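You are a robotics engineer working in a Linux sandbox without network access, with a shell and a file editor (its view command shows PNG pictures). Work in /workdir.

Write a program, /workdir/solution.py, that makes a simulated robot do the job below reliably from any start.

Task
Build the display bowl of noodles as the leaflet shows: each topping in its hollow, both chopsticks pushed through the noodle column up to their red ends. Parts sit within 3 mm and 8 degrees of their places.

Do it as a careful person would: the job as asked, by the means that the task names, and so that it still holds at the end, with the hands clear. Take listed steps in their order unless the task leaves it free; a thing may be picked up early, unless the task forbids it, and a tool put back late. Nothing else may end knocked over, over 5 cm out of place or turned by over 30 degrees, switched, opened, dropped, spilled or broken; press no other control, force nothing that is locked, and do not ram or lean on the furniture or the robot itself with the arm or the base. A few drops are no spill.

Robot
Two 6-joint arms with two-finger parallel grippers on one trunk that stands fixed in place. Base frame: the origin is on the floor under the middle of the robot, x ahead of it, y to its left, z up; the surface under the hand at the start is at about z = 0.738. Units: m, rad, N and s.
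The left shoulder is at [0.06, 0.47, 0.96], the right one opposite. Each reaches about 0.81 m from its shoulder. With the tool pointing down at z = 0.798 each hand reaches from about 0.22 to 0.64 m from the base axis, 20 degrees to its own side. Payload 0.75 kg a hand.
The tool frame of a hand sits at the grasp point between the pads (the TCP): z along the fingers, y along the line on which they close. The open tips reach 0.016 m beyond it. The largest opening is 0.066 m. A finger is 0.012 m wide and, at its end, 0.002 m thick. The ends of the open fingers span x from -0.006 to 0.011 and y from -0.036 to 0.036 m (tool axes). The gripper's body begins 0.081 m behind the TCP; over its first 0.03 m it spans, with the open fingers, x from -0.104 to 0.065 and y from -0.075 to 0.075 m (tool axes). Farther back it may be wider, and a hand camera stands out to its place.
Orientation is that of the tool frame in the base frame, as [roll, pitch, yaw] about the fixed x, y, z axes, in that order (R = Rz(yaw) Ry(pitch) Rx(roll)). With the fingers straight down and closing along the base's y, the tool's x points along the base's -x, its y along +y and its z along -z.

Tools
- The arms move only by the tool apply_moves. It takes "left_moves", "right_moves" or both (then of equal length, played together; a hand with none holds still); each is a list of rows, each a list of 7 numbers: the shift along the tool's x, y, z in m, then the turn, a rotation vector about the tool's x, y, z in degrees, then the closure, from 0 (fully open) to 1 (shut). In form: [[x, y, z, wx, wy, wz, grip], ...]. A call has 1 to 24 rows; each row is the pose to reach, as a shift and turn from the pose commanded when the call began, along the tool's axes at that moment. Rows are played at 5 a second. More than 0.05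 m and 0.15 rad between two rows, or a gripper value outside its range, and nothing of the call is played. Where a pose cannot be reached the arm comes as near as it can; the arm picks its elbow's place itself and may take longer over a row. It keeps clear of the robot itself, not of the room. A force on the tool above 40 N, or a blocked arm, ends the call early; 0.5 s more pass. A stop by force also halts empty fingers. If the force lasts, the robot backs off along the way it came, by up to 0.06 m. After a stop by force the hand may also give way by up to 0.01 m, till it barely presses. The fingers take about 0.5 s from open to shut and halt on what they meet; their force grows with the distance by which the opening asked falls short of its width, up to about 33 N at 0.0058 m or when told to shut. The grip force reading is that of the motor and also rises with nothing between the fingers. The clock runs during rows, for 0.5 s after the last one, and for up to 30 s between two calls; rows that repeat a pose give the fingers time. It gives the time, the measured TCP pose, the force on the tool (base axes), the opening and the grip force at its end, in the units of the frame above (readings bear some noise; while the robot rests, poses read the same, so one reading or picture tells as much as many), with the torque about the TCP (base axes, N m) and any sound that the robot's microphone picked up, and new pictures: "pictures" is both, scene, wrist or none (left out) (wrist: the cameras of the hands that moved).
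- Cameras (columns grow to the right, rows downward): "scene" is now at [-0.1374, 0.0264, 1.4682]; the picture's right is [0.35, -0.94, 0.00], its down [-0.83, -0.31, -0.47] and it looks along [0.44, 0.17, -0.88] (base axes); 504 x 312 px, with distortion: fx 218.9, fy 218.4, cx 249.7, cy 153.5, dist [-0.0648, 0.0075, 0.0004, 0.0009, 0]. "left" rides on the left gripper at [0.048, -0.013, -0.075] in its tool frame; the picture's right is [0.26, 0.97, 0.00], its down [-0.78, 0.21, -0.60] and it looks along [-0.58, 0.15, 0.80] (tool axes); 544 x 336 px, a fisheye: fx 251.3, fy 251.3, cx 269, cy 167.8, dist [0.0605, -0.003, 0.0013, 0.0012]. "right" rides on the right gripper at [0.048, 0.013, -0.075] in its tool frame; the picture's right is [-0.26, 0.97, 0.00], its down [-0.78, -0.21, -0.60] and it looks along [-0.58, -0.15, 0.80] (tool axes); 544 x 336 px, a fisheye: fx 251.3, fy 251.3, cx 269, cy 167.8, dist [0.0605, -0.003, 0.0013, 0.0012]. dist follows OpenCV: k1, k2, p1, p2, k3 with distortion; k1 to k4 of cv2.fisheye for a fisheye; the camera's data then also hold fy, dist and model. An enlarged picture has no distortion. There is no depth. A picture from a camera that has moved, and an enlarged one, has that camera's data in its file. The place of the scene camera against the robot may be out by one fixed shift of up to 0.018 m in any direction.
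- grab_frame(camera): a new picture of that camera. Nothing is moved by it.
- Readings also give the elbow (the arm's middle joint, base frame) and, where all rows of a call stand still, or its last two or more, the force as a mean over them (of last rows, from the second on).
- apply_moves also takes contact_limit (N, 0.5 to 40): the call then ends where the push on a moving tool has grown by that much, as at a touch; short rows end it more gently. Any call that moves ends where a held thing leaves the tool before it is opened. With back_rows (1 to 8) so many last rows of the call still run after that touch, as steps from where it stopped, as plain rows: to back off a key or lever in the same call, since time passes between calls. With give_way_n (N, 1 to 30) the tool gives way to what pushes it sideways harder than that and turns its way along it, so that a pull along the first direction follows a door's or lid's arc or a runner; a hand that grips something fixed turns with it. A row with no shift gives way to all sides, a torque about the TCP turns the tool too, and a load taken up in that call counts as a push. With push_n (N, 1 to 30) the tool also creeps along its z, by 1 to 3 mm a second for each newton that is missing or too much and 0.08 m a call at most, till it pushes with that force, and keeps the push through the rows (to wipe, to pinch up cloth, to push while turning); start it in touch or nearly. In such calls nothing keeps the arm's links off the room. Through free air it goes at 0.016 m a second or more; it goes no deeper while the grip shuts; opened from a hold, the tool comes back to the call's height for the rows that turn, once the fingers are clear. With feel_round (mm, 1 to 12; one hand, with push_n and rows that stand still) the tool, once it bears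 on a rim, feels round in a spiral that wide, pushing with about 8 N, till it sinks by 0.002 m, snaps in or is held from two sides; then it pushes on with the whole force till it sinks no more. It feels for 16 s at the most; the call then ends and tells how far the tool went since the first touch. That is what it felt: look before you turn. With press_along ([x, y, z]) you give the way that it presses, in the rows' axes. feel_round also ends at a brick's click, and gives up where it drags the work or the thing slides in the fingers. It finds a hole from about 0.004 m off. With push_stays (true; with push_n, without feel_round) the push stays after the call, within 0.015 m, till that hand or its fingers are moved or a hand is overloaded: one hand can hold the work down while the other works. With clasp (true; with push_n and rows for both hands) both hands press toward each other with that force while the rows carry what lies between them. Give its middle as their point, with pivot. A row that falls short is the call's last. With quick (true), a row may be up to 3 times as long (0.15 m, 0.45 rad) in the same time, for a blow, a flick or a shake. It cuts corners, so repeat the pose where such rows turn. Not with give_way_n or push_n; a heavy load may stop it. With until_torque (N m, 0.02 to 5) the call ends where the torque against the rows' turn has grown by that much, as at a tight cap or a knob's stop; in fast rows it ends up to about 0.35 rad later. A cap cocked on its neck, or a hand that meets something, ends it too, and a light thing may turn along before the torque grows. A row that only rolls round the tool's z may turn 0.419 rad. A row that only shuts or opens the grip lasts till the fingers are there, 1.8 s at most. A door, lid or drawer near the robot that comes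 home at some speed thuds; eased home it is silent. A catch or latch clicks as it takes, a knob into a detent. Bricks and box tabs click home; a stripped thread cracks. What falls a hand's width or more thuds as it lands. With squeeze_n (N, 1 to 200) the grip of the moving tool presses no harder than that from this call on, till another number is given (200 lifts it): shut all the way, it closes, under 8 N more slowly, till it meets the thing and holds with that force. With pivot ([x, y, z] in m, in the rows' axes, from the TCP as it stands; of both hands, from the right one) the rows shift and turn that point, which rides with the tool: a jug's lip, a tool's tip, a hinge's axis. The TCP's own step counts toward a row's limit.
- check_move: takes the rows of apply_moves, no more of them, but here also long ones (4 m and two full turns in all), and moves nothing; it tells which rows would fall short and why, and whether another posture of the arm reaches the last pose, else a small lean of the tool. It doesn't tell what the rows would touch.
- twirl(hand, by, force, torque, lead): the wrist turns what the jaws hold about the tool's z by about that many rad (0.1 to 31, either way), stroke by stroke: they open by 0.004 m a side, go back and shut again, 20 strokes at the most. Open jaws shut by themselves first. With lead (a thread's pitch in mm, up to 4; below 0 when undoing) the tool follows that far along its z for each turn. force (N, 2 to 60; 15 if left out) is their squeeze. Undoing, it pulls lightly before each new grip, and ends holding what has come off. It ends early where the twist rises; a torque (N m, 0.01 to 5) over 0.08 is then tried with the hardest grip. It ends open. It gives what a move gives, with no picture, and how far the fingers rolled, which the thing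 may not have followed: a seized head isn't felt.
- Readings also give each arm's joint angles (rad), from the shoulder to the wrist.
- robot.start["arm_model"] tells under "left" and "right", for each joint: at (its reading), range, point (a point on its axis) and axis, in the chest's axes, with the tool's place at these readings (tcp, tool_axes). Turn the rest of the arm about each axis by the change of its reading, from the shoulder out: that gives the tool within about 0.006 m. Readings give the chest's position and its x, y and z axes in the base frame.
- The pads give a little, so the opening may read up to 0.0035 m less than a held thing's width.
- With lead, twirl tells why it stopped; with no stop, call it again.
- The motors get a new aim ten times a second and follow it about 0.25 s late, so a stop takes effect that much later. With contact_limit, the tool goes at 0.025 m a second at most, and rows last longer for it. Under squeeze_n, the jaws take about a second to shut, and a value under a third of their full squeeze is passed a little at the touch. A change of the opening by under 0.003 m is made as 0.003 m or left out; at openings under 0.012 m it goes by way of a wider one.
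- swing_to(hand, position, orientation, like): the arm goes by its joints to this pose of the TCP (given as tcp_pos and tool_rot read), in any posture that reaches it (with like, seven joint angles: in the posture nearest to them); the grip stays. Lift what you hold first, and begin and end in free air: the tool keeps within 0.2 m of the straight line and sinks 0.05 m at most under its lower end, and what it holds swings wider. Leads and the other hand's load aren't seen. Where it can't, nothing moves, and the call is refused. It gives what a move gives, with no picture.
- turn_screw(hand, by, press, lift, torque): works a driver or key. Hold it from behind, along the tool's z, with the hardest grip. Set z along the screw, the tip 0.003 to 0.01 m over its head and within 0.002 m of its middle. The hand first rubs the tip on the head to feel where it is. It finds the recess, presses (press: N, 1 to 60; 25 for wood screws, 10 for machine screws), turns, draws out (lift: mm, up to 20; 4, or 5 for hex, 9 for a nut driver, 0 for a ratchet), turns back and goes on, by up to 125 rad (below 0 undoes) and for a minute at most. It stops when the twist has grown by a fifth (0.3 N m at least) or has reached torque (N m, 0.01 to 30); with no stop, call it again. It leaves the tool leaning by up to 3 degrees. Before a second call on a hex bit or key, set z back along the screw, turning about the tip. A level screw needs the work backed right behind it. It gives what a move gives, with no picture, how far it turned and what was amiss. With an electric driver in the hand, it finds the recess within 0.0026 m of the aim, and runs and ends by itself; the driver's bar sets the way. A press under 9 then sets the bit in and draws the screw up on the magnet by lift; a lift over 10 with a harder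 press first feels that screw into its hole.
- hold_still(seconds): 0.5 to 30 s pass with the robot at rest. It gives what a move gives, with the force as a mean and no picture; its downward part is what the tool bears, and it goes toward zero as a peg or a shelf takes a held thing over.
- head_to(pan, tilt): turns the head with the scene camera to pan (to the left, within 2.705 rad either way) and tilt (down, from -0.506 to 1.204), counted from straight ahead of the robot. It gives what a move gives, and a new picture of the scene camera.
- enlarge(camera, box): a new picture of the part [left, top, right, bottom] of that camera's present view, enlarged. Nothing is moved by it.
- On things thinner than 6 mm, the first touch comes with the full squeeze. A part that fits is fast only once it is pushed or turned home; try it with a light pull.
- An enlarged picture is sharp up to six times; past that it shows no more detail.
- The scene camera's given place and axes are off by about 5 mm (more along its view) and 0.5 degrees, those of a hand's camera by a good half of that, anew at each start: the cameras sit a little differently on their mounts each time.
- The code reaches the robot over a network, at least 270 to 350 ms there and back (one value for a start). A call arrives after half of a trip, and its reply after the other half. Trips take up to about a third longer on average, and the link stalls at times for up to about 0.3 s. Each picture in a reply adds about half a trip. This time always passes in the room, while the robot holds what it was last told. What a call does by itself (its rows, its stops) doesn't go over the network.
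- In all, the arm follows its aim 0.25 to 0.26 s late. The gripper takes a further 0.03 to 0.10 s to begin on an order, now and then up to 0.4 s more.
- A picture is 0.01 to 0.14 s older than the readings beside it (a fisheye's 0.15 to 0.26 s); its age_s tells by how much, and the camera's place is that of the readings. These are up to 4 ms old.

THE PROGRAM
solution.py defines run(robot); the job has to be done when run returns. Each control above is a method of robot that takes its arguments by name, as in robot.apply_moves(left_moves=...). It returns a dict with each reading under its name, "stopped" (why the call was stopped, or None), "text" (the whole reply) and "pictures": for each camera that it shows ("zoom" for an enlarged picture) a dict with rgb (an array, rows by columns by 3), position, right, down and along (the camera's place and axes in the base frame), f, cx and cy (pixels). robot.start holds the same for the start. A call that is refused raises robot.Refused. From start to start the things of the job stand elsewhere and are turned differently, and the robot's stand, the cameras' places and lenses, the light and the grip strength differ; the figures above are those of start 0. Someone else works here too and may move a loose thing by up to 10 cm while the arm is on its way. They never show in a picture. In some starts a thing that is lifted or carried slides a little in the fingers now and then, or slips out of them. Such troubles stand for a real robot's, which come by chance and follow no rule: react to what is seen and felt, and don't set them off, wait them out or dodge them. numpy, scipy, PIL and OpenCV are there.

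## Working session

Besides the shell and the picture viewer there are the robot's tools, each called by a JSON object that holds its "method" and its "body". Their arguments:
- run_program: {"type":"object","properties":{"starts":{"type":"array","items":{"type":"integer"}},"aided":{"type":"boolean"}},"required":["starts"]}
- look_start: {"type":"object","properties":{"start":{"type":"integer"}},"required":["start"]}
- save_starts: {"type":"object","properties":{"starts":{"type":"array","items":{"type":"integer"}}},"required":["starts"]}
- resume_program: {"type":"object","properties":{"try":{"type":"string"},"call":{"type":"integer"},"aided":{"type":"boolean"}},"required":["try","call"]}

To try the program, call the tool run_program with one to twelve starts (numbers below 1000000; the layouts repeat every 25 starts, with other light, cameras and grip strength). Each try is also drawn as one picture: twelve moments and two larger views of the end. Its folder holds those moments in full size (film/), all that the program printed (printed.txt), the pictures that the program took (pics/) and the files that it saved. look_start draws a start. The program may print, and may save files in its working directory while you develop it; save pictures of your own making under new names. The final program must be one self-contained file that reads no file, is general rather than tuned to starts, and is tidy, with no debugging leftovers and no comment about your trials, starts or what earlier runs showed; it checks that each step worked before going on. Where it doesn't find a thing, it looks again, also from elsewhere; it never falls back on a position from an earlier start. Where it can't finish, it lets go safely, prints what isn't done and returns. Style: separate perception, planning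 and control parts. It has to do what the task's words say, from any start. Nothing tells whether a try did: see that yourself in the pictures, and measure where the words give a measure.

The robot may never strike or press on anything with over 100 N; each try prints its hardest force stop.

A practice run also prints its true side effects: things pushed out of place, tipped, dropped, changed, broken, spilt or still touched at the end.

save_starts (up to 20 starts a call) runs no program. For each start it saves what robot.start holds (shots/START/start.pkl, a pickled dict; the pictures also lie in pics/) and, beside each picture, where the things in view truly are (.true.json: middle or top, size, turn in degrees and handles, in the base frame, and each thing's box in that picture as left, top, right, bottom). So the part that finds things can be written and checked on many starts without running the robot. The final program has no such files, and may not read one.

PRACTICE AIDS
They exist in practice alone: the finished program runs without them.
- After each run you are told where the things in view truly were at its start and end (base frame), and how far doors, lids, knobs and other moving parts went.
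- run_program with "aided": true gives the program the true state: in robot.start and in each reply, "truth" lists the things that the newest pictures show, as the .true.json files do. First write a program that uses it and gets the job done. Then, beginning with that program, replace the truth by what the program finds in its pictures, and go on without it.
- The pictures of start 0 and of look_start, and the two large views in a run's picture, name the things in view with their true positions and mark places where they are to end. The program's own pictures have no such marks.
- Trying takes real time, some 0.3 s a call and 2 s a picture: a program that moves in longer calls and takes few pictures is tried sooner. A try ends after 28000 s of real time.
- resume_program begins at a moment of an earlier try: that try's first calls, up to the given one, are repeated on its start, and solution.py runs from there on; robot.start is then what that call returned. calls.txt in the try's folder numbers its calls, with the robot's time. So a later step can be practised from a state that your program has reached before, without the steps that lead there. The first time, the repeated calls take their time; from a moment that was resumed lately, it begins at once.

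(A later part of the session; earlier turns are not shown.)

{"method": "run_program", "body": {"starts": [0,1,2,3,4,6,7,8,9,12,19,38]}}

```text
start 0: the program ran to its end; ended at 1257 s after 571 calls; force stops 0; side effects: none; picture: runs/027_start0/film.png
truly, at the start (base frame, m): red display bowl middle [0.474, 0.082, 0.78], turned 80.0 degrees; plastic pork slice middle [0.301, 0.304, 0.746], turned -176.0 degrees; plastic pork slice middle [0.43, 0.375, 0.746], turned -58.0 degrees; plastic pork slice middle [0.285, 0.459, 0.746], turned -4.0 degrees; plastic egg half middle [0.451, 0.288, 0.747], turned 123.0 degrees; plastic egg half middle [0.454, 0.548, 0.747], turned 28.0 degrees; plastic fish cake middle [0.351, 0.423, 0.746], turned -89.0 degrees; plastic fish cake middle [0.386, 0.586, 0.746], turned -51.0 degrees; plastic mushroom middle [0.619, 0.395, 0.748], turned 133.0 degrees; plastic sweetcorn heap middle [0.241, -0.057, 0.746], turned 156.0 degrees; plastic butter cube middle [0.213, -0.284, 0.746], turned 86.0 degrees; plastic spring onion heap middle [0.303, -0.173, 0.746], turned 148.0 degrees; plastic bamboo shoot middle [0.252, 0.111, 0.746], turned -42.0 degrees; plastic bamboo shoot middle [0.388, -0.167, 0.746], turned -106.0 degrees; plastic seaweed sheet middle [0.524, 0.312, 0.776], turned -90.0 degrees; plastic seaweed sheet middle [0.524, 0.392, 0.776], turned -90.0 degrees
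truly, at the end (base frame, m): red display bowl middle [0.359, 0.028, 0.78], turned -86.0 degrees; plastic pork slice middle [0.272, 0.031, 0.812], turned 148.0 degrees; plastic pork slice middle [0.359, 0.114, 0.812], turned -54.0 degrees; plastic pork slice middle [0.299, 0.09, 0.812], turned -50.0 degrees; plastic egg half middle [0.292, -0.027, 0.813], turned 39.0 degrees; plastic egg half middle [0.333, -0.054, 0.813], turned 72.0 degrees; plastic fish cake middle [0.33, 0.051, 0.812], turned -125.0 degrees; plastic fish cake middle [0.33, 0.006, 0.812], turned -126.0 degrees; plastic mushroom middle [0.415, 0.096, 0.814], turned 99.0 degrees; plastic sweetcorn heap middle [0.391, -0.055, 0.812], turned -159.0 degrees; plastic butter cube middle [0.392, -0.055, 0.823], turned 21.0 degrees; plastic spring onion heap middle [0.425, -0.02, 0.812], turned 144.0 degrees; plastic bamboo shoot middle [0.416, 0.053, 0.812], turned -176.0 degrees; plastic bamboo shoot middle [0.417, 0.023, 0.812], turned -176.0 degrees; plastic seaweed sheet middle [0.458, 0.007, 0.824], turned 78.0 degrees; plastic seaweed sheet middle [0.454, 0.061, 0.824], turned 110.0 degrees
Done: all parts sit in their places.;  calls 571 t 1256.9 real 2144

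start 1: the program ran to its end; ended at 1211 s after 573 calls; force stops 0; side effects: none; picture: runs/027_start1/film.png
truly, at the start (base frame, m): red display bowl middle [0.474, 0.094, 0.782], turned -179.0 degrees; plastic pork slice middle [0.268, 0.077, 0.748], turned 160.0 degrees; plastic pork slice middle [0.27, 0.56, 0.748], turned 20.0 degrees; plastic pork slice middle [0.271, 0.412, 0.748], turned -145.0 degrees; plastic egg half middle [0.36, 0.441, 0.749], turned 75.0 degrees; plastic egg half middle [0.455, 0.489, 0.749], turned -137.0 degrees; plastic fish cake middle [0.335, 0.564, 0.748], turned 8.0 degrees; plastic fish cake middle [0.42, 0.387, 0.748], turned 103.0 degrees; plastic mushroom middle [0.736, 0.345, 0.75], turned -138.0 degrees; plastic sweetcorn heap middle [0.619, -0.171, 0.748], turned 50.0 degrees; plastic butter cube middle [0.374, -0.089, 0.748], turned 133.0 degrees; plastic spring onion heap middle [0.535, -0.311, 0.748], turned 73.0 degrees; plastic bamboo shoot middle [0.434, -0.424, 0.748], turned -158.0 degrees; plastic bamboo shoot middle [0.34, -0.391, 0.748], turned -53.0 degrees; plastic seaweed sheet middle [0.531, 0.296, 0.778], turned -101.0 degrees; plastic seaweed sheet middle [0.547, 0.375, 0.778], turned -101.0 degrees
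truly, at the end (base frame, m): red display bowl middle [0.357, 0.06, 0.782], turned -78.0 degrees; plastic pork slice middle [0.271, 0.05, 0.814], turned 179.0 degrees; plastic pork slice middle [0.289, 0.113, 0.814], turned -62.0 degrees; plastic pork slice middle [0.346, 0.146, 0.814], turned -157.0 degrees; plastic egg half middle [0.299, -0.004, 0.815], turned 48.0 degrees; plastic egg half middle [0.344, -0.025, 0.815], turned 82.0 degrees; plastic fish cake middle [0.333, 0.034, 0.814], turned -4.0 degrees; plastic fish cake middle [0.325, 0.079, 0.814], turned 41.0 degrees; plastic mushroom middle [0.403, 0.135, 0.816], turned -117.0 degrees; plastic sweetcorn heap middle [0.401, -0.018, 0.814], turned 30.0 degrees; plastic butter cube middle [0.401, -0.017, 0.825], turned -150.0 degrees; plastic spring onion heap middle [0.429, 0.022, 0.814], turned 151.0 degrees; plastic bamboo shoot middle [0.409, 0.094, 0.814], turned -168.0 degrees; plastic bamboo shoot middle [0.416, 0.064, 0.814], turned 12.0 degrees; plastic seaweed sheet middle [0.446, 0.107, 0.826], turned -62.0 degrees; plastic seaweed sheet middle [0.456, 0.053, 0.826], turned -94.0 degrees
Looking again: the spring onion is not where it was.; Done: all parts sit in their places.;  calls 573 t 1210.4 real 2167

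start 2: the program ran to its end; ended at 1077 s after 492 calls; force stops 0; side effects: none; picture: runs/027_start2/film.png
truly, at the start (base frame, m): red display bowl middle [0.44, 0.017, 0.786], turned 176.0 degrees; plastic pork slice middle [0.548, 0.536, 0.752], turned -106.0 degrees; plastic pork slice middle [0.393, 0.275, 0.752], turned -89.0 degrees; plastic pork slice middle [0.397, 0.48, 0.752], turned 17.0 degrees; plastic egg half middle [0.635, 0.473, 0.753], turned -55.0 degrees; plastic egg half middle [0.497, 0.374, 0.753], turned 81.0 degrees; plastic fish cake middle [0.382, 0.38, 0.752], turned 108.0 degrees; plastic fish cake middle [0.552, 0.261, 0.752], turned -36.0 degrees; plastic mushroom middle [0.286, 0.242, 0.754], turned -52.0 degrees; plastic sweetcorn heap middle [0.351, -0.429, 0.752], turned 103.0 degrees; plastic butter cube middle [0.671, -0.134, 0.752], turned 18.0 degrees; plastic spring onion heap middle [0.398, -0.278, 0.752], turned 12.0 degrees; plastic bamboo shoot middle [0.344, -0.201, 0.752], turned 171.0 degrees; plastic bamboo shoot middle [0.358, -0.347, 0.752], turned -16.0 degrees; plastic seaweed sheet middle [0.642, 0.284, 0.782], turned -83.0 degrees; plastic seaweed sheet middle [0.633, 0.363, 0.782], turned -83.0 degrees
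truly, at the end (base frame, m): red display bowl middle [0.377, 0.058, 0.786], turned -79.0 degrees; plastic pork slice middle [0.29, 0.05, 0.818], turned -161.0 degrees; plastic pork slice middle [0.366, 0.144, 0.818], turned -91.0 degrees; plastic pork slice middle [0.309, 0.112, 0.818], turned -69.0 degrees; plastic egg half middle [0.318, -0.005, 0.819], turned 46.0 degrees; plastic egg half middle [0.363, -0.027, 0.819], turned 80.0 degrees; plastic fish cake middle [0.351, 0.032, 0.818], turned 62.0 degrees; plastic fish cake middle [0.345, 0.078, 0.818], turned -72.0 degrees; plastic mushroom middle [0.424, 0.133, 0.82], turned -51.0 degrees; plastic sweetcorn heap middle [0.42, -0.02, 0.818], turned -152.0 degrees; plastic butter cube middle [0.42, -0.021, 0.829], turned 117.0 degrees; plastic spring onion heap middle [0.448, 0.019, 0.818], turned 151.0 degrees; plastic bamboo shoot middle [0.436, 0.061, 0.818], turned 12.0 degrees; plastic seaweed sheet middle [0.465, 0.103, 0.83], turned -63.0 degrees; plastic seaweed sheet middle [0.477, 0.05, 0.83], turned -95.0 degrees; plastic noodle column middle [0.385, 0.06, 0.861], turned -79.0 degrees
Done: all parts sit in their places.;  calls 492 t 1076.7 real 1913

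start 3: the program ran to its end; ended at 1297 s after 601 calls; force stops 0; side effects: none; picture: runs/027_start3/film.png
truly, at the start (base frame, m): red display bowl middle [0.566, -0.005, 0.775], turned -168.0 degrees; plastic pork slice middle [0.357, 0.069, 0.741], turned 109.0 degrees; plastic pork slice middle [0.739, 0.375, 0.741], turned 155.0 degrees; plastic pork slice middle [0.403, 0.542, 0.741], turned 111.0 degrees; plastic egg half middle [0.419, 0.209, 0.742], turned -96.0 degrees; plastic egg half middle [0.507, 0.403, 0.742], turned -96.0 degrees; plastic fish cake middle [0.328, 0.422, 0.741], turned 75.0 degrees; plastic fish cake middle [0.552, 0.211, 0.741], turned 40.0 degrees; plastic mushroom middle [0.387, 0.314, 0.743], turned -52.0 degrees; plastic sweetcorn heap middle [0.749, -0.336, 0.741], turned -10.0 degrees; plastic butter cube middle [0.377, -0.257, 0.741], turned -105.0 degrees; plastic spring onion heap middle [0.449, -0.484, 0.741], turned 177.0 degrees; plastic bamboo shoot middle [0.675, -0.257, 0.741], turned 140.0 degrees; plastic bamboo shoot middle [0.35, -0.164, 0.741], turned 131.0 degrees; plastic seaweed sheet middle [0.621, 0.249, 0.771], turned -100.0 degrees; plastic seaweed sheet middle [0.635, 0.328, 0.771], turned -100.0 degrees
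truly, at the end (base frame, m): red display bowl middle [0.382, 0.039, 0.775], turned -83.0 degrees; plastic pork slice middle [0.318, 0.098, 0.807], turned 109.0 degrees; plastic pork slice middle [0.378, 0.126, 0.807], turned -71.0 degrees; plastic pork slice middle [0.295, 0.038, 0.807], turned 41.0 degrees; plastic egg half middle [0.361, -0.044, 0.808], turned 76.0 degrees; plastic egg half middle [0.317, -0.018, 0.808], turned 42.0 degrees; plastic fish cake middle [0.351, 0.061, 0.807], turned 36.0 degrees; plastic fish cake middle [0.354, 0.016, 0.807], turned 13.0 degrees; plastic mushroom middle [0.435, 0.111, 0.809], turned -62.0 degrees; plastic sweetcorn heap middle [0.418, -0.042, 0.807], turned 114.0 degrees; plastic butter cube middle [0.418, -0.042, 0.818], turned -66.0 degrees; plastic spring onion heap middle [0.449, -0.005, 0.807], turned -123.0 degrees; plastic bamboo shoot middle [0.437, 0.068, 0.807], turned -173.0 degrees; plastic bamboo shoot middle [0.441, 0.039, 0.807], turned 7.0 degrees; plastic seaweed sheet middle [0.473, 0.077, 0.819], turned -67.0 degrees; plastic seaweed sheet middle [0.479, 0.023, 0.819], turned -99.0 degrees
Looking again: the seaweed sheet is not where it was.; Looking again: the fingers met something at the seaweed sheet.; Done: all parts sit in their places.;  calls 601 t 1296.6 real 2238

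start 4: the program ran to its end; ended at 1321 s after 611 calls; force stops 0; side effects: none; picture: runs/027_start4/film.png
truly, at the start (base frame, m): red display bowl middle [0.487, 0.05, 0.788], turned -87.0 degrees; plastic pork slice middle [0.355, 0.487, 0.754], turned 11.0 degrees; plastic pork slice middle [0.688, 0.379, 0.754], turned -116.0 degrees; plastic pork slice middle [0.35, 0.393, 0.754], turned 15.0 degrees; plastic egg half middle [0.634, 0.297, 0.755], turned -11.0 degrees; plastic egg half middle [0.288, 0.184, 0.755], turned 159.0 degrees; plastic fish cake middle [0.669, -0.116, 0.754], turned 42.0 degrees; plastic fish cake middle [0.432, 0.349, 0.754], turned -87.0 degrees; plastic mushroom middle [0.372, 0.225, 0.756], turned 136.0 degrees; plastic sweetcorn heap middle [0.606, -0.187, 0.754], turned 29.0 degrees; plastic butter cube middle [0.416, -0.444, 0.754], turned -114.0 degrees; plastic spring onion heap middle [0.341, -0.272, 0.754], turned 118.0 degrees; plastic bamboo shoot middle [0.284, -0.263, 0.754], turned 84.0 degrees; plastic bamboo shoot middle [0.341, -0.355, 0.754], turned 113.0 degrees; plastic seaweed sheet middle [0.547, 0.324, 0.784], turned -85.0 degrees; plastic seaweed sheet middle [0.54, 0.404, 0.784], turned -85.0 degrees
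truly, at the end (base frame, m): red display bowl middle [0.357, 0.045, 0.788], turned -79.0 degrees; plastic pork slice middle [0.29, 0.1, 0.82], turned -47.0 degrees; plastic pork slice middle [0.347, 0.131, 0.82], turned 73.0 degrees; plastic pork slice middle [0.27, 0.037, 0.82], turned -138.0 degrees; plastic egg half middle [0.296, -0.016, 0.821], turned 46.0 degrees; plastic egg half middle [0.341, -0.039, 0.821], turned 80.0 degrees; plastic fish cake middle [0.331, 0.019, 0.82], turned 129.0 degrees; plastic fish cake middle [0.325, 0.065, 0.82], turned -140.0 degrees; plastic mushroom middle [0.405, 0.119, 0.822], turned -164.0 degrees; plastic sweetcorn heap middle [0.399, -0.034, 0.82], turned 118.0 degrees; plastic butter cube middle [0.399, -0.034, 0.831], turned -61.0 degrees; plastic spring onion heap middle [0.428, 0.005, 0.82], turned 152.0 degrees; plastic bamboo shoot middle [0.416, 0.048, 0.82], turned 10.0 degrees; plastic bamboo shoot middle [0.41, 0.077, 0.82], turned 10.0 degrees; plastic seaweed sheet middle [0.457, 0.035, 0.832], turned 84.0 degrees; plastic seaweed sheet middle [0.447, 0.089, 0.832], turned -63.0 degrees
Looking again: the fingers met something at the noodle column.; Done: all parts sit in their places.;  calls 611 t 1321.2 real 2193

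start 6: the program ran to its end; ended at 1184 s after 564 calls; force stops 0; side effects: none; picture: runs/027_start6/film.png
truly, at the start (base frame, m): red display bowl middle [0.49, -0.018, 0.775], turned 1.0 degrees; plastic pork slice middle [0.414, 0.193, 0.741], turned 19.0 degrees; plastic pork slice middle [0.524, 0.405, 0.741], turned -78.0 degrees; plastic pork slice middle [0.399, 0.413, 0.741], turned 132.0 degrees; plastic egg half middle [0.603, 0.172, 0.742], turned -68.0 degrees; plastic egg half middle [0.383, 0.297, 0.742], turned -63.0 degrees; plastic fish cake middle [0.681, 0.201, 0.741], turned -145.0 degrees; plastic fish cake middle [0.452, 0.316, 0.741], turned 78.0 degrees; plastic mushroom middle [0.47, 0.517, 0.743], turned 45.0 degrees; plastic sweetcorn heap middle [0.304, -0.368, 0.741], turned 92.0 degrees; plastic butter cube middle [0.32, -0.224, 0.741], turned -88.0 degrees; plastic spring onion heap middle [0.439, -0.196, 0.741], turned -23.0 degrees; plastic bamboo shoot middle [0.31, 0.071, 0.741], turned -92.0 degrees; plastic bamboo shoot middle [0.389, -0.257, 0.741], turned 86.0 degrees; plastic seaweed sheet middle [0.641, 0.291, 0.771], turned -71.0 degrees; plastic seaweed sheet middle [0.615, 0.367, 0.771], turned -71.0 degrees
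truly, at the end (base frame, m): red display bowl middle [0.37, 0.028, 0.775], turned -73.0 degrees; plastic pork slice middle [0.297, 0.076, 0.807], turned -17.0 degrees; plastic pork slice middle [0.285, 0.012, 0.807], turned -106.0 degrees; plastic pork slice middle [0.351, 0.113, 0.807], turned 96.0 degrees; plastic egg half middle [0.317, -0.039, 0.808], turned 52.0 degrees; plastic egg half middle [0.364, -0.058, 0.808], turned 86.0 degrees; plastic fish cake middle [0.336, 0.045, 0.807], turned 68.0 degrees; plastic fish cake middle [0.347, 0.0, 0.807], turned 46.0 degrees; plastic mushroom middle [0.409, 0.108, 0.809], turned -23.0 degrees; plastic sweetcorn heap middle [0.419, -0.046, 0.807], turned 124.0 degrees; plastic butter cube middle [0.419, -0.046, 0.818], turned -56.0 degrees; plastic spring onion heap middle [0.445, -0.003, 0.807], turned -23.0 degrees; plastic bamboo shoot middle [0.419, 0.066, 0.807], turned -163.0 degrees; plastic bamboo shoot middle [0.428, 0.038, 0.807], turned 17.0 degrees; plastic seaweed sheet middle [0.454, 0.082, 0.819], turned -57.0 degrees; plastic seaweed sheet middle [0.47, 0.03, 0.819], turned -89.0 degrees
Looking again: the fingers met something at the rim.; Looking again: the fingers did not get the pork slice.; Done: all parts sit in their places.;  calls 564 t 1183.6 real 2109

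start 7: the program ran to its end; ended at 1302 s after 636 calls; force stops 0; side effects: none; picture: runs/027_start7/film.png
truly, at the start (base frame, m): red display bowl middle [0.395, 0.059, 0.78], turned 90.0 degrees; plastic pork slice middle [0.287, 0.254, 0.746], turned -43.0 degrees; plastic pork slice middle [0.59, 0.414, 0.746], turned -152.0 degrees; plastic pork slice middle [0.282, 0.416, 0.746], turned -69.0 degrees; plastic egg half middle [0.69, 0.262, 0.747], turned 67.0 degrees; plastic egg half middle [0.372, 0.48, 0.747], turned 49.0 degrees; plastic fish cake middle [0.239, 0.332, 0.746], turned 5.0 degrees; plastic fish cake middle [0.422, 0.249, 0.746], turned 141.0 degrees; plastic mushroom middle [0.575, 0.29, 0.748], turned 6.0 degrees; plastic sweetcorn heap middle [0.651, -0.321, 0.745], turned -126.0 degrees; plastic butter cube middle [0.33, -0.237, 0.745], turned 171.0 degrees; plastic spring onion heap middle [0.248, -0.24, 0.745], turned 32.0 degrees; plastic bamboo shoot middle [0.584, -0.03, 0.746], turned 73.0 degrees; plastic bamboo shoot middle [0.371, -0.39, 0.746], turned 26.0 degrees; plastic seaweed sheet middle [0.485, 0.296, 0.775], turned -87.0 degrees; plastic seaweed sheet middle [0.481, 0.376, 0.775], turned -87.0 degrees
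truly, at the end (base frame, m): red display bowl middle [0.371, 0.023, 0.78], turned -87.0 degrees; plastic pork slice middle [0.284, 0.027, 0.812], turned -53.0 degrees; plastic pork slice middle [0.311, 0.086, 0.812], turned 149.0 degrees; plastic pork slice middle [0.372, 0.11, 0.812], turned -96.0 degrees; plastic egg half middle [0.303, -0.031, 0.812], turned 37.0 degrees; plastic egg half middle [0.344, -0.059, 0.812], turned 73.0 degrees; plastic fish cake middle [0.341, 0.047, 0.812], turned -35.0 degrees; plastic fish cake middle [0.342, 0.001, 0.812], turned 122.0 degrees; plastic mushroom middle [0.428, 0.091, 0.814], turned -13.0 degrees; plastic sweetcorn heap middle [0.403, -0.06, 0.811], turned 110.0 degrees; plastic butter cube middle [0.404, -0.06, 0.822], turned -160.0 degrees; plastic spring onion heap middle [0.436, -0.024, 0.812], turned 144.0 degrees; plastic bamboo shoot middle [0.43, 0.019, 0.812], turned 3.0 degrees; plastic bamboo shoot middle [0.427, 0.049, 0.812], turned -176.0 degrees; plastic seaweed sheet middle [0.469, 0.001, 0.823], turned 77.0 degrees; plastic seaweed sheet middle [0.464, 0.056, 0.824], turned 110.0 degrees
Looking again: stopped in row 7 (left hand): the held thing left the tool; the commanded pose is now the measu; Looking again: stopped in row 6 (right hand): the held thing left the tool; the commanded pose is now the meas; Done: all parts sit in their places.;  calls 636 t 1301.9 real 2193

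start 8: the program ran to its end; ended at 1107 s after 541 calls; force stops 0; side effects: none; picture: runs/027_start8/film.png
truly, at the start (base frame, m): red display bowl middle [0.428, 0.11, 0.773], turned -93.0 degrees; plastic pork slice middle [0.442, 0.532, 0.738], turned -65.0 degrees; plastic pork slice middle [0.308, 0.62, 0.738], turned -71.0 degrees; plastic pork slice middle [0.395, 0.442, 0.738], turned 78.0 degrees; plastic egg half middle [0.278, 0.325, 0.739], turned 81.0 degrees; plastic egg half middle [0.295, 0.514, 0.739], turned 68.0 degrees; plastic fish cake middle [0.42, 0.367, 0.738], turned 68.0 degrees; plastic fish cake middle [0.348, 0.303, 0.738], turned -129.0 degrees; plastic mushroom middle [0.618, 0.438, 0.741], turned 74.0 degrees; plastic sweetcorn heap middle [0.263, -0.151, 0.738], turned 129.0 degrees; plastic butter cube middle [0.296, -0.222, 0.738], turned -165.0 degrees; plastic spring onion heap middle [0.55, -0.29, 0.738], turned 60.0 degrees; plastic bamboo shoot middle [0.554, -0.087, 0.739], turned 26.0 degrees; plastic bamboo shoot middle [0.313, -0.336, 0.739], turned -80.0 degrees; plastic seaweed sheet middle [0.51, 0.312, 0.768], turned -84.0 degrees; plastic seaweed sheet middle [0.502, 0.392, 0.768], turned -84.0 degrees
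truly, at the end (base frame, m): red display bowl middle [0.331, 0.021, 0.773], turned -71.0 degrees; plastic pork slice middle [0.309, 0.105, 0.804], turned -127.0 degrees; plastic pork slice middle [0.257, 0.066, 0.804], turned -171.0 degrees; plastic pork slice middle [0.246, 0.002, 0.804], turned -10.0 degrees; plastic egg half middle [0.28, -0.049, 0.805], turned 55.0 degrees; plastic egg half middle [0.328, -0.065, 0.805], turned 88.0 degrees; plastic fish cake middle [0.296, 0.037, 0.804], turned 25.0 degrees; plastic fish cake middle [0.31, -0.008, 0.804], turned -155.0 degrees; plastic mushroom middle [0.368, 0.101, 0.807], turned 24.0 degrees; plastic sweetcorn heap middle [0.384, -0.051, 0.804], turned 126.0 degrees; plastic butter cube middle [0.384, -0.05, 0.815], turned -144.0 degrees; plastic spring onion heap middle [0.408, -0.008, 0.804], turned 68.0 degrees; plastic bamboo shoot middle [0.389, 0.033, 0.805], turned 19.0 degrees; plastic bamboo shoot middle [0.379, 0.06, 0.805], turned 19.0 degrees; plastic seaweed sheet middle [0.432, 0.025, 0.816], turned -86.0 degrees; plastic seaweed sheet middle [0.412, 0.077, 0.816], turned -55.0 degrees
Looking again: the fingers met something at the noodle column.; Done: all parts sit in their places.;  calls 541 t 1107.0 real 1939

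start 9: the program ran to its end; ended at 1288 s after 591 calls; force stops 0; side effects: none; picture: runs/027_start9/film.png
truly, at the start (base frame, m): red display bowl middle [0.505, -0.008, 0.79], turned 174.0 degrees; plastic pork slice middle [0.334, 0.259, 0.755], turned 77.0 degrees; plastic pork slice middle [0.368, 0.182, 0.755], turned 85.0 degrees; plastic pork slice middle [0.468, 0.418, 0.755], turned 87.0 degrees; plastic egg half middle [0.716, 0.305, 0.756], turned -24.0 degrees; plastic egg half middle [0.357, 0.425, 0.756], turned -135.0 degrees; plastic fish cake middle [0.629, 0.332, 0.755], turned -177.0 degrees; plastic fish cake middle [0.38, 0.34, 0.755], turned 141.0 degrees; plastic mushroom middle [0.277, 0.335, 0.758], turned -126.0 degrees; plastic sweetcorn heap middle [0.509, -0.486, 0.755], turned -59.0 degrees; plastic butter cube middle [0.278, 0.028, 0.755], turned 22.0 degrees; plastic spring onion heap middle [0.295, -0.204, 0.755], turned -67.0 degrees; plastic bamboo shoot middle [0.405, -0.338, 0.756], turned 56.0 degrees; plastic bamboo shoot middle [0.698, -0.211, 0.756], turned -38.0 degrees; plastic seaweed sheet middle [0.494, 0.204, 0.785], turned -78.0 degrees; plastic seaweed sheet middle [0.478, 0.282, 0.785], turned -78.0 degrees
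truly, at the end (base frame, m): red display bowl middle [0.349, 0.028, 0.79], turned -86.0 degrees; plastic pork slice middle [0.349, 0.114, 0.821], turned 82.0 degrees; plastic pork slice middle [0.289, 0.09, 0.821], turned 62.0 degrees; plastic pork slice middle [0.262, 0.03, 0.821], turned 36.0 degrees; plastic egg half middle [0.282, -0.026, 0.822], turned 39.0 degrees; plastic egg half middle [0.324, -0.055, 0.822], turned 73.0 degrees; plastic fish cake middle [0.319, 0.052, 0.821], turned -79.0 degrees; plastic fish cake middle [0.321, 0.006, 0.821], turned 100.0 degrees; plastic mushroom middle [0.405, 0.097, 0.824], turned -170.0 degrees; plastic sweetcorn heap middle [0.381, -0.055, 0.821], turned 21.0 degrees; plastic butter cube middle [0.382, -0.054, 0.832], turned 21.0 degrees; plastic spring onion heap middle [0.414, -0.02, 0.821], turned -126.0 degrees; plastic bamboo shoot middle [0.405, 0.054, 0.822], turned -176.0 degrees; plastic bamboo shoot middle [0.408, 0.024, 0.822], turned 4.0 degrees; plastic seaweed sheet middle [0.446, 0.007, 0.833], turned 78.0 degrees; plastic seaweed sheet middle [0.443, 0.062, 0.833], turned -70.0 degrees
Looking again: the egg half is not where it was.; Done: all parts sit in their places.;  calls 591 t 1287.7 real 2363

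start 12: the program ran to its end; ended at 1316 s after 629 calls; force stops 0; side effects: none; picture: runs/027_start12/film.png
truly, at the start (base frame, m): red display bowl middle [0.529, -0.019, 0.781], turned -3.0 degrees; plastic pork slice middle [0.5, 0.508, 0.746], turned 133.0 degrees; plastic pork slice middle [0.266, 0.268, 0.746], turned -34.0 degrees; plastic pork slice middle [0.603, 0.401, 0.746], turned -79.0 degrees; plastic egg half middle [0.321, -0.004, 0.747], turned -135.0 degrees; plastic egg half middle [0.404, 0.223, 0.747], turned -116.0 degrees; plastic fish cake middle [0.305, 0.144, 0.746], turned 144.0 degrees; plastic fish cake middle [0.4, 0.397, 0.746], turned -32.0 degrees; plastic mushroom middle [0.618, 0.259, 0.749], turned -156.0 degrees; plastic sweetcorn heap middle [0.399, -0.433, 0.746], turned -59.0 degrees; plastic butter cube middle [0.411, -0.353, 0.746], turned 15.0 degrees; plastic spring onion heap middle [0.4, -0.286, 0.746], turned -174.0 degrees; plastic bamboo shoot middle [0.348, -0.177, 0.747], turned -36.0 degrees; plastic bamboo shoot middle [0.334, -0.107, 0.747], turned -43.0 degrees; plastic seaweed sheet middle [0.498, 0.227, 0.776], turned -112.0 degrees; plastic seaweed sheet middle [0.528, 0.301, 0.776], turned -112.0 degrees
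truly, at the end (base frame, m): red display bowl middle [0.356, 0.041, 0.781], turned -86.0 degrees; plastic pork slice middle [0.295, 0.103, 0.812], turned 107.0 degrees; plastic pork slice middle [0.269, 0.043, 0.812], turned -53.0 degrees; plastic pork slice middle [0.356, 0.127, 0.812], turned -116.0 degrees; plastic egg half middle [0.289, -0.014, 0.813], turned 39.0 degrees; plastic egg half middle [0.33, -0.042, 0.813], turned 73.0 degrees; plastic fish cake middle [0.327, 0.018, 0.812], turned 146.0 degrees; plastic fish cake middle [0.326, 0.064, 0.812], turned -79.0 degrees; plastic mushroom middle [0.412, 0.11, 0.815], turned -13.0 degrees; plastic sweetcorn heap middle [0.388, -0.042, 0.812], turned 21.0 degrees; plastic butter cube middle [0.388, -0.041, 0.823], turned 111.0 degrees; plastic spring onion heap middle [0.421, -0.007, 0.812], turned -126.0 degrees; plastic bamboo shoot middle [0.414, 0.037, 0.813], turned -176.0 degrees; plastic bamboo shoot middle [0.412, 0.067, 0.813], turned -176.0 degrees; plastic seaweed sheet middle [0.449, 0.075, 0.824], turned -70.0 degrees; plastic seaweed sheet middle [0.452, 0.02, 0.824], turned -102.0 degrees
Looking again: the noodle column does not go in.; Done: all parts sit in their places.;  calls 629 t 1315.7 real 2222

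start 19: the program ran to its end; ended at 1646 s after 771 calls; force stops 0; side effects: none; picture: runs/027_start19/film.png
truly, at the start (base frame, m): red display bowl middle [0.415, 0.16, 0.78], turned -86.0 degrees; plastic pork slice middle [0.225, 0.516, 0.745], turned -86.0 degrees; plastic pork slice middle [0.236, 0.38, 0.745], turned 88.0 degrees; plastic pork slice middle [0.244, 0.653, 0.745], turned 23.0 degrees; plastic egg half middle [0.32, 0.482, 0.746], turned -44.0 degrees; plastic egg half middle [0.4, 0.631, 0.746], turned -3.0 degrees; plastic fish cake middle [0.216, 0.222, 0.745], turned -43.0 degrees; plastic mushroom middle [0.392, 0.555, 0.748], turned 71.0 degrees; plastic sweetcorn heap middle [0.222, 0.148, 0.745], turned 149.0 degrees; plastic spring onion heap middle [0.319, -0.169, 0.745], turned 149.0 degrees; plastic bamboo shoot middle [0.247, -0.065, 0.746], turned -12.0 degrees; plastic bamboo shoot middle [0.334, -0.047, 0.746], turned -19.0 degrees; plastic seaweed sheet middle [0.477, 0.403, 0.775], turned -97.0 degrees; plastic seaweed sheet middle [0.486, 0.483, 0.775], turned -97.0 degrees; plastic noodle column middle [0.43, -0.319, 0.803], turned -149.0 degrees; red chopstick middle [0.452, -0.104, 0.759], turned -79.0 degrees
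truly, at the end (base frame, m): red display bowl middle [0.334, 0.102, 0.78], turned -76.0 degrees; plastic pork slice middle [0.248, 0.091, 0.811], turned -132.0 degrees; plastic pork slice middle [0.319, 0.187, 0.811], turned 50.0 degrees; plastic pork slice middle [0.264, 0.153, 0.811], turned 27.0 degrees; plastic egg half middle [0.278, 0.037, 0.812], turned 49.0 degrees; plastic egg half middle [0.323, 0.016, 0.812], turned 84.0 degrees; plastic fish cake middle [0.301, 0.121, 0.811], turned -93.0 degrees; plastic fish cake middle [0.309, 0.075, 0.811], turned -25.0 degrees; plastic mushroom middle [0.378, 0.179, 0.814], turned 19.0 degrees; plastic sweetcorn heap middle [0.38, 0.025, 0.811], turned 120.0 degrees; plastic butter cube middle [0.381, 0.024, 0.822], turned -60.0 degrees; plastic spring onion heap middle [0.407, 0.065, 0.811], turned 64.0 degrees; plastic bamboo shoot middle [0.393, 0.108, 0.812], turned 13.0 degrees; plastic bamboo shoot middle [0.386, 0.137, 0.812], turned 14.0 degrees; plastic seaweed sheet middle [0.433, 0.097, 0.823], turned -92.0 degrees; plastic seaweed sheet middle [0.422, 0.151, 0.823], turned 120.0 degrees
Looking again: right hand out of reach, approached as far as the arm can.; Looking again: stopped in row 5 (left hand): the held thing left the tool; the commanded pose is now the measu; Looking again: the pork slice is not where it was.; Done: all parts sit in their places.;  calls 771 t 1646.2 real 2840

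start 38: the program ran to its end; ended at 1537 s after 636 calls; force stops 0; side effects: none; picture: runs/027_start38/film.png
truly, at the start (base frame, m): red display bowl middle [0.576, -0.166, 0.778], turned 103.0 degrees; plastic pork slice middle [0.32, -0.034, 0.743], turned -30.0 degrees; plastic pork slice middle [0.396, 0.206, 0.743], turned -148.0 degrees; plastic pork slice middle [0.509, 0.139, 0.743], turned 69.0 degrees; plastic egg half middle [0.293, 0.27, 0.744], turned 59.0 degrees; plastic egg half middle [0.618, 0.259, 0.744], turned -25.0 degrees; plastic fish cake middle [0.48, 0.071, 0.743], turned -78.0 degrees; plastic fish cake middle [0.396, 0.119, 0.743], turned -158.0 degrees; plastic mushroom middle [0.324, 0.101, 0.746], turned -70.0 degrees; plastic sweetcorn heap middle [0.461, -0.527, 0.743], turned -156.0 degrees; plastic butter cube middle [0.704, -0.42, 0.743], turned -9.0 degrees; plastic spring onion heap middle [0.5, -0.617, 0.743], turned 123.0 degrees; plastic bamboo shoot middle [0.501, -0.389, 0.744], turned 163.0 degrees; plastic bamboo shoot middle [0.445, -0.469, 0.744], turned -160.0 degrees; plastic seaweed sheet middle [0.592, 0.048, 0.773], turned -86.0 degrees; plastic seaweed sheet middle [0.586, 0.127, 0.773], turned -86.0 degrees
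truly, at the end (base frame, m): red display bowl middle [0.352, 0.023, 0.778], turned -84.0 degrees; plastic pork slice middle [0.289, 0.083, 0.809], turned 152.0 degrees; plastic pork slice middle [0.35, 0.109, 0.809], turned 155.0 degrees; plastic pork slice middle [0.265, 0.023, 0.809], turned 16.0 degrees; plastic egg half middle [0.329, -0.061, 0.81], turned 75.0 degrees; plastic egg half middle [0.476, 0.182, 0.753], turned 141.0 degrees; plastic fish cake middle [0.321, 0.046, 0.809], turned 35.0 degrees; plastic fish cake middle [0.325, 0.0, 0.809], turned -147.0 degrees; plastic mushroom middle [0.54, 0.32, 0.746], turned -45.0 degrees; plastic sweetcorn heap middle [0.461, -0.527, 0.743], turned -156.0 degrees; plastic butter cube middle [0.704, -0.42, 0.743], turned -9.0 degrees; plastic spring onion heap middle [0.5, -0.617, 0.743], turned 123.0 degrees; plastic bamboo shoot middle [0.408, 0.05, 0.81], turned 6.0 degrees; plastic bamboo shoot middle [0.411, 0.021, 0.81], turned -174.0 degrees; plastic seaweed sheet middle [0.592, 0.048, 0.773], turned -86.0 degrees; plastic seaweed sheet middle [0.586, 0.127, 0.773], turned -86.0 degrees
Looking again: no hand can bring a egg half to its place.; Looking again: no hand can bring a egg half to its place.; Looking again: no hand can bring a egg half to its place.; Looking again: no hand can bring a egg half to its place.; Stopped: no hand can bring a egg half to its place.; Not done: egg half, sweetcorn, spring onion, mushroom, seaweed sheet, seaweed sheet, noodle column, butter cub;  calls 636 t 1537.1 real 1989
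```

```bash
cd /workdir && ls && ls src exp && wc -l src/*.py
```

```text
build_exp.sh
exp
mont.py
pics
runs
shots
solution.py
src
start0
exp:
arm7.pkl
armfit.py
ba.py
ba7.pkl
bowl10.pkl
bowlmap.png
carve.py
d10.py
dev.py
devlib.py
e1.py
e2.py
e3.py
e4.py
e5.py
e6.py
fr.py
geo.py
geo2.py
holl.pkl
kin0.py
lag.pkl
lag.py
lag2.py
lag3.py
lay.py
lg.py
lib.py
lint.py
mock.py
mos.pkl
rec.py
rim.pkl
s1.py
s2.py
s3.py
s4.py
s5.py
s6.py
s7.py
scenes.pkl
sfit.py
shape.py
show.py
sub.py
t_body.py
t_body2.py
t_bowl.py
t_c1.py
t_c2.py
t_c3.py
t_c4.py
t_c5.py
t_f0.py
t_f1.py
t_f2.py
t_k.py
t_p1.py
t_p2.py
t_s0.py
t_s1.py
t_s10.py
t_s11.py
t_s12.py
t_s13.py
t_s2.py
t_s20.py
t_s3.py
t_s4.py
t_s5.py
t_s6.py
t_s7.py
t_s8.py
t_s9.py
top.py
vis0.py
x1.py
x2.py
x3.py
x4.py
x5.py
x6.py
x7.py

src:
00_head.py
10_geometry.py
15_shape.py
20_kit.py
25_kinematics.py
26_hand.py
27_calibration.py
28_scene.py
30_view.py
32_edges.py
34_bowl.py
36_table.py
38_eyes.py
40_room.py
42_transfers.py
44_strokes.py
46_entries.py
50_arm.py
55_hands.py
60_job.py
90_run.py
    28 src/00_head.py
   189 src/10_geometry.py
    53 src/15_shape.py
   236 src/20_kit.py
    72 src/25_kinematics.py
    45 src/26_hand.py
    73 src/27_calibration.py
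   100 src/28_scene.py
   124 src/30_view.py
   137 src/32_edges.py
   153 src/34_bowl.py
   218 src/36_table.py
   256 src/38_eyes.py
   110 src/40_room.py
   193 src/42_transfers.py
    85 src/44_strokes.py
    47 src/46_entries.py
   151 src/50_arm.py
   375 src/55_hands.py
   116 src/60_job.py
    14 src/90_run.py
  2775 total
```

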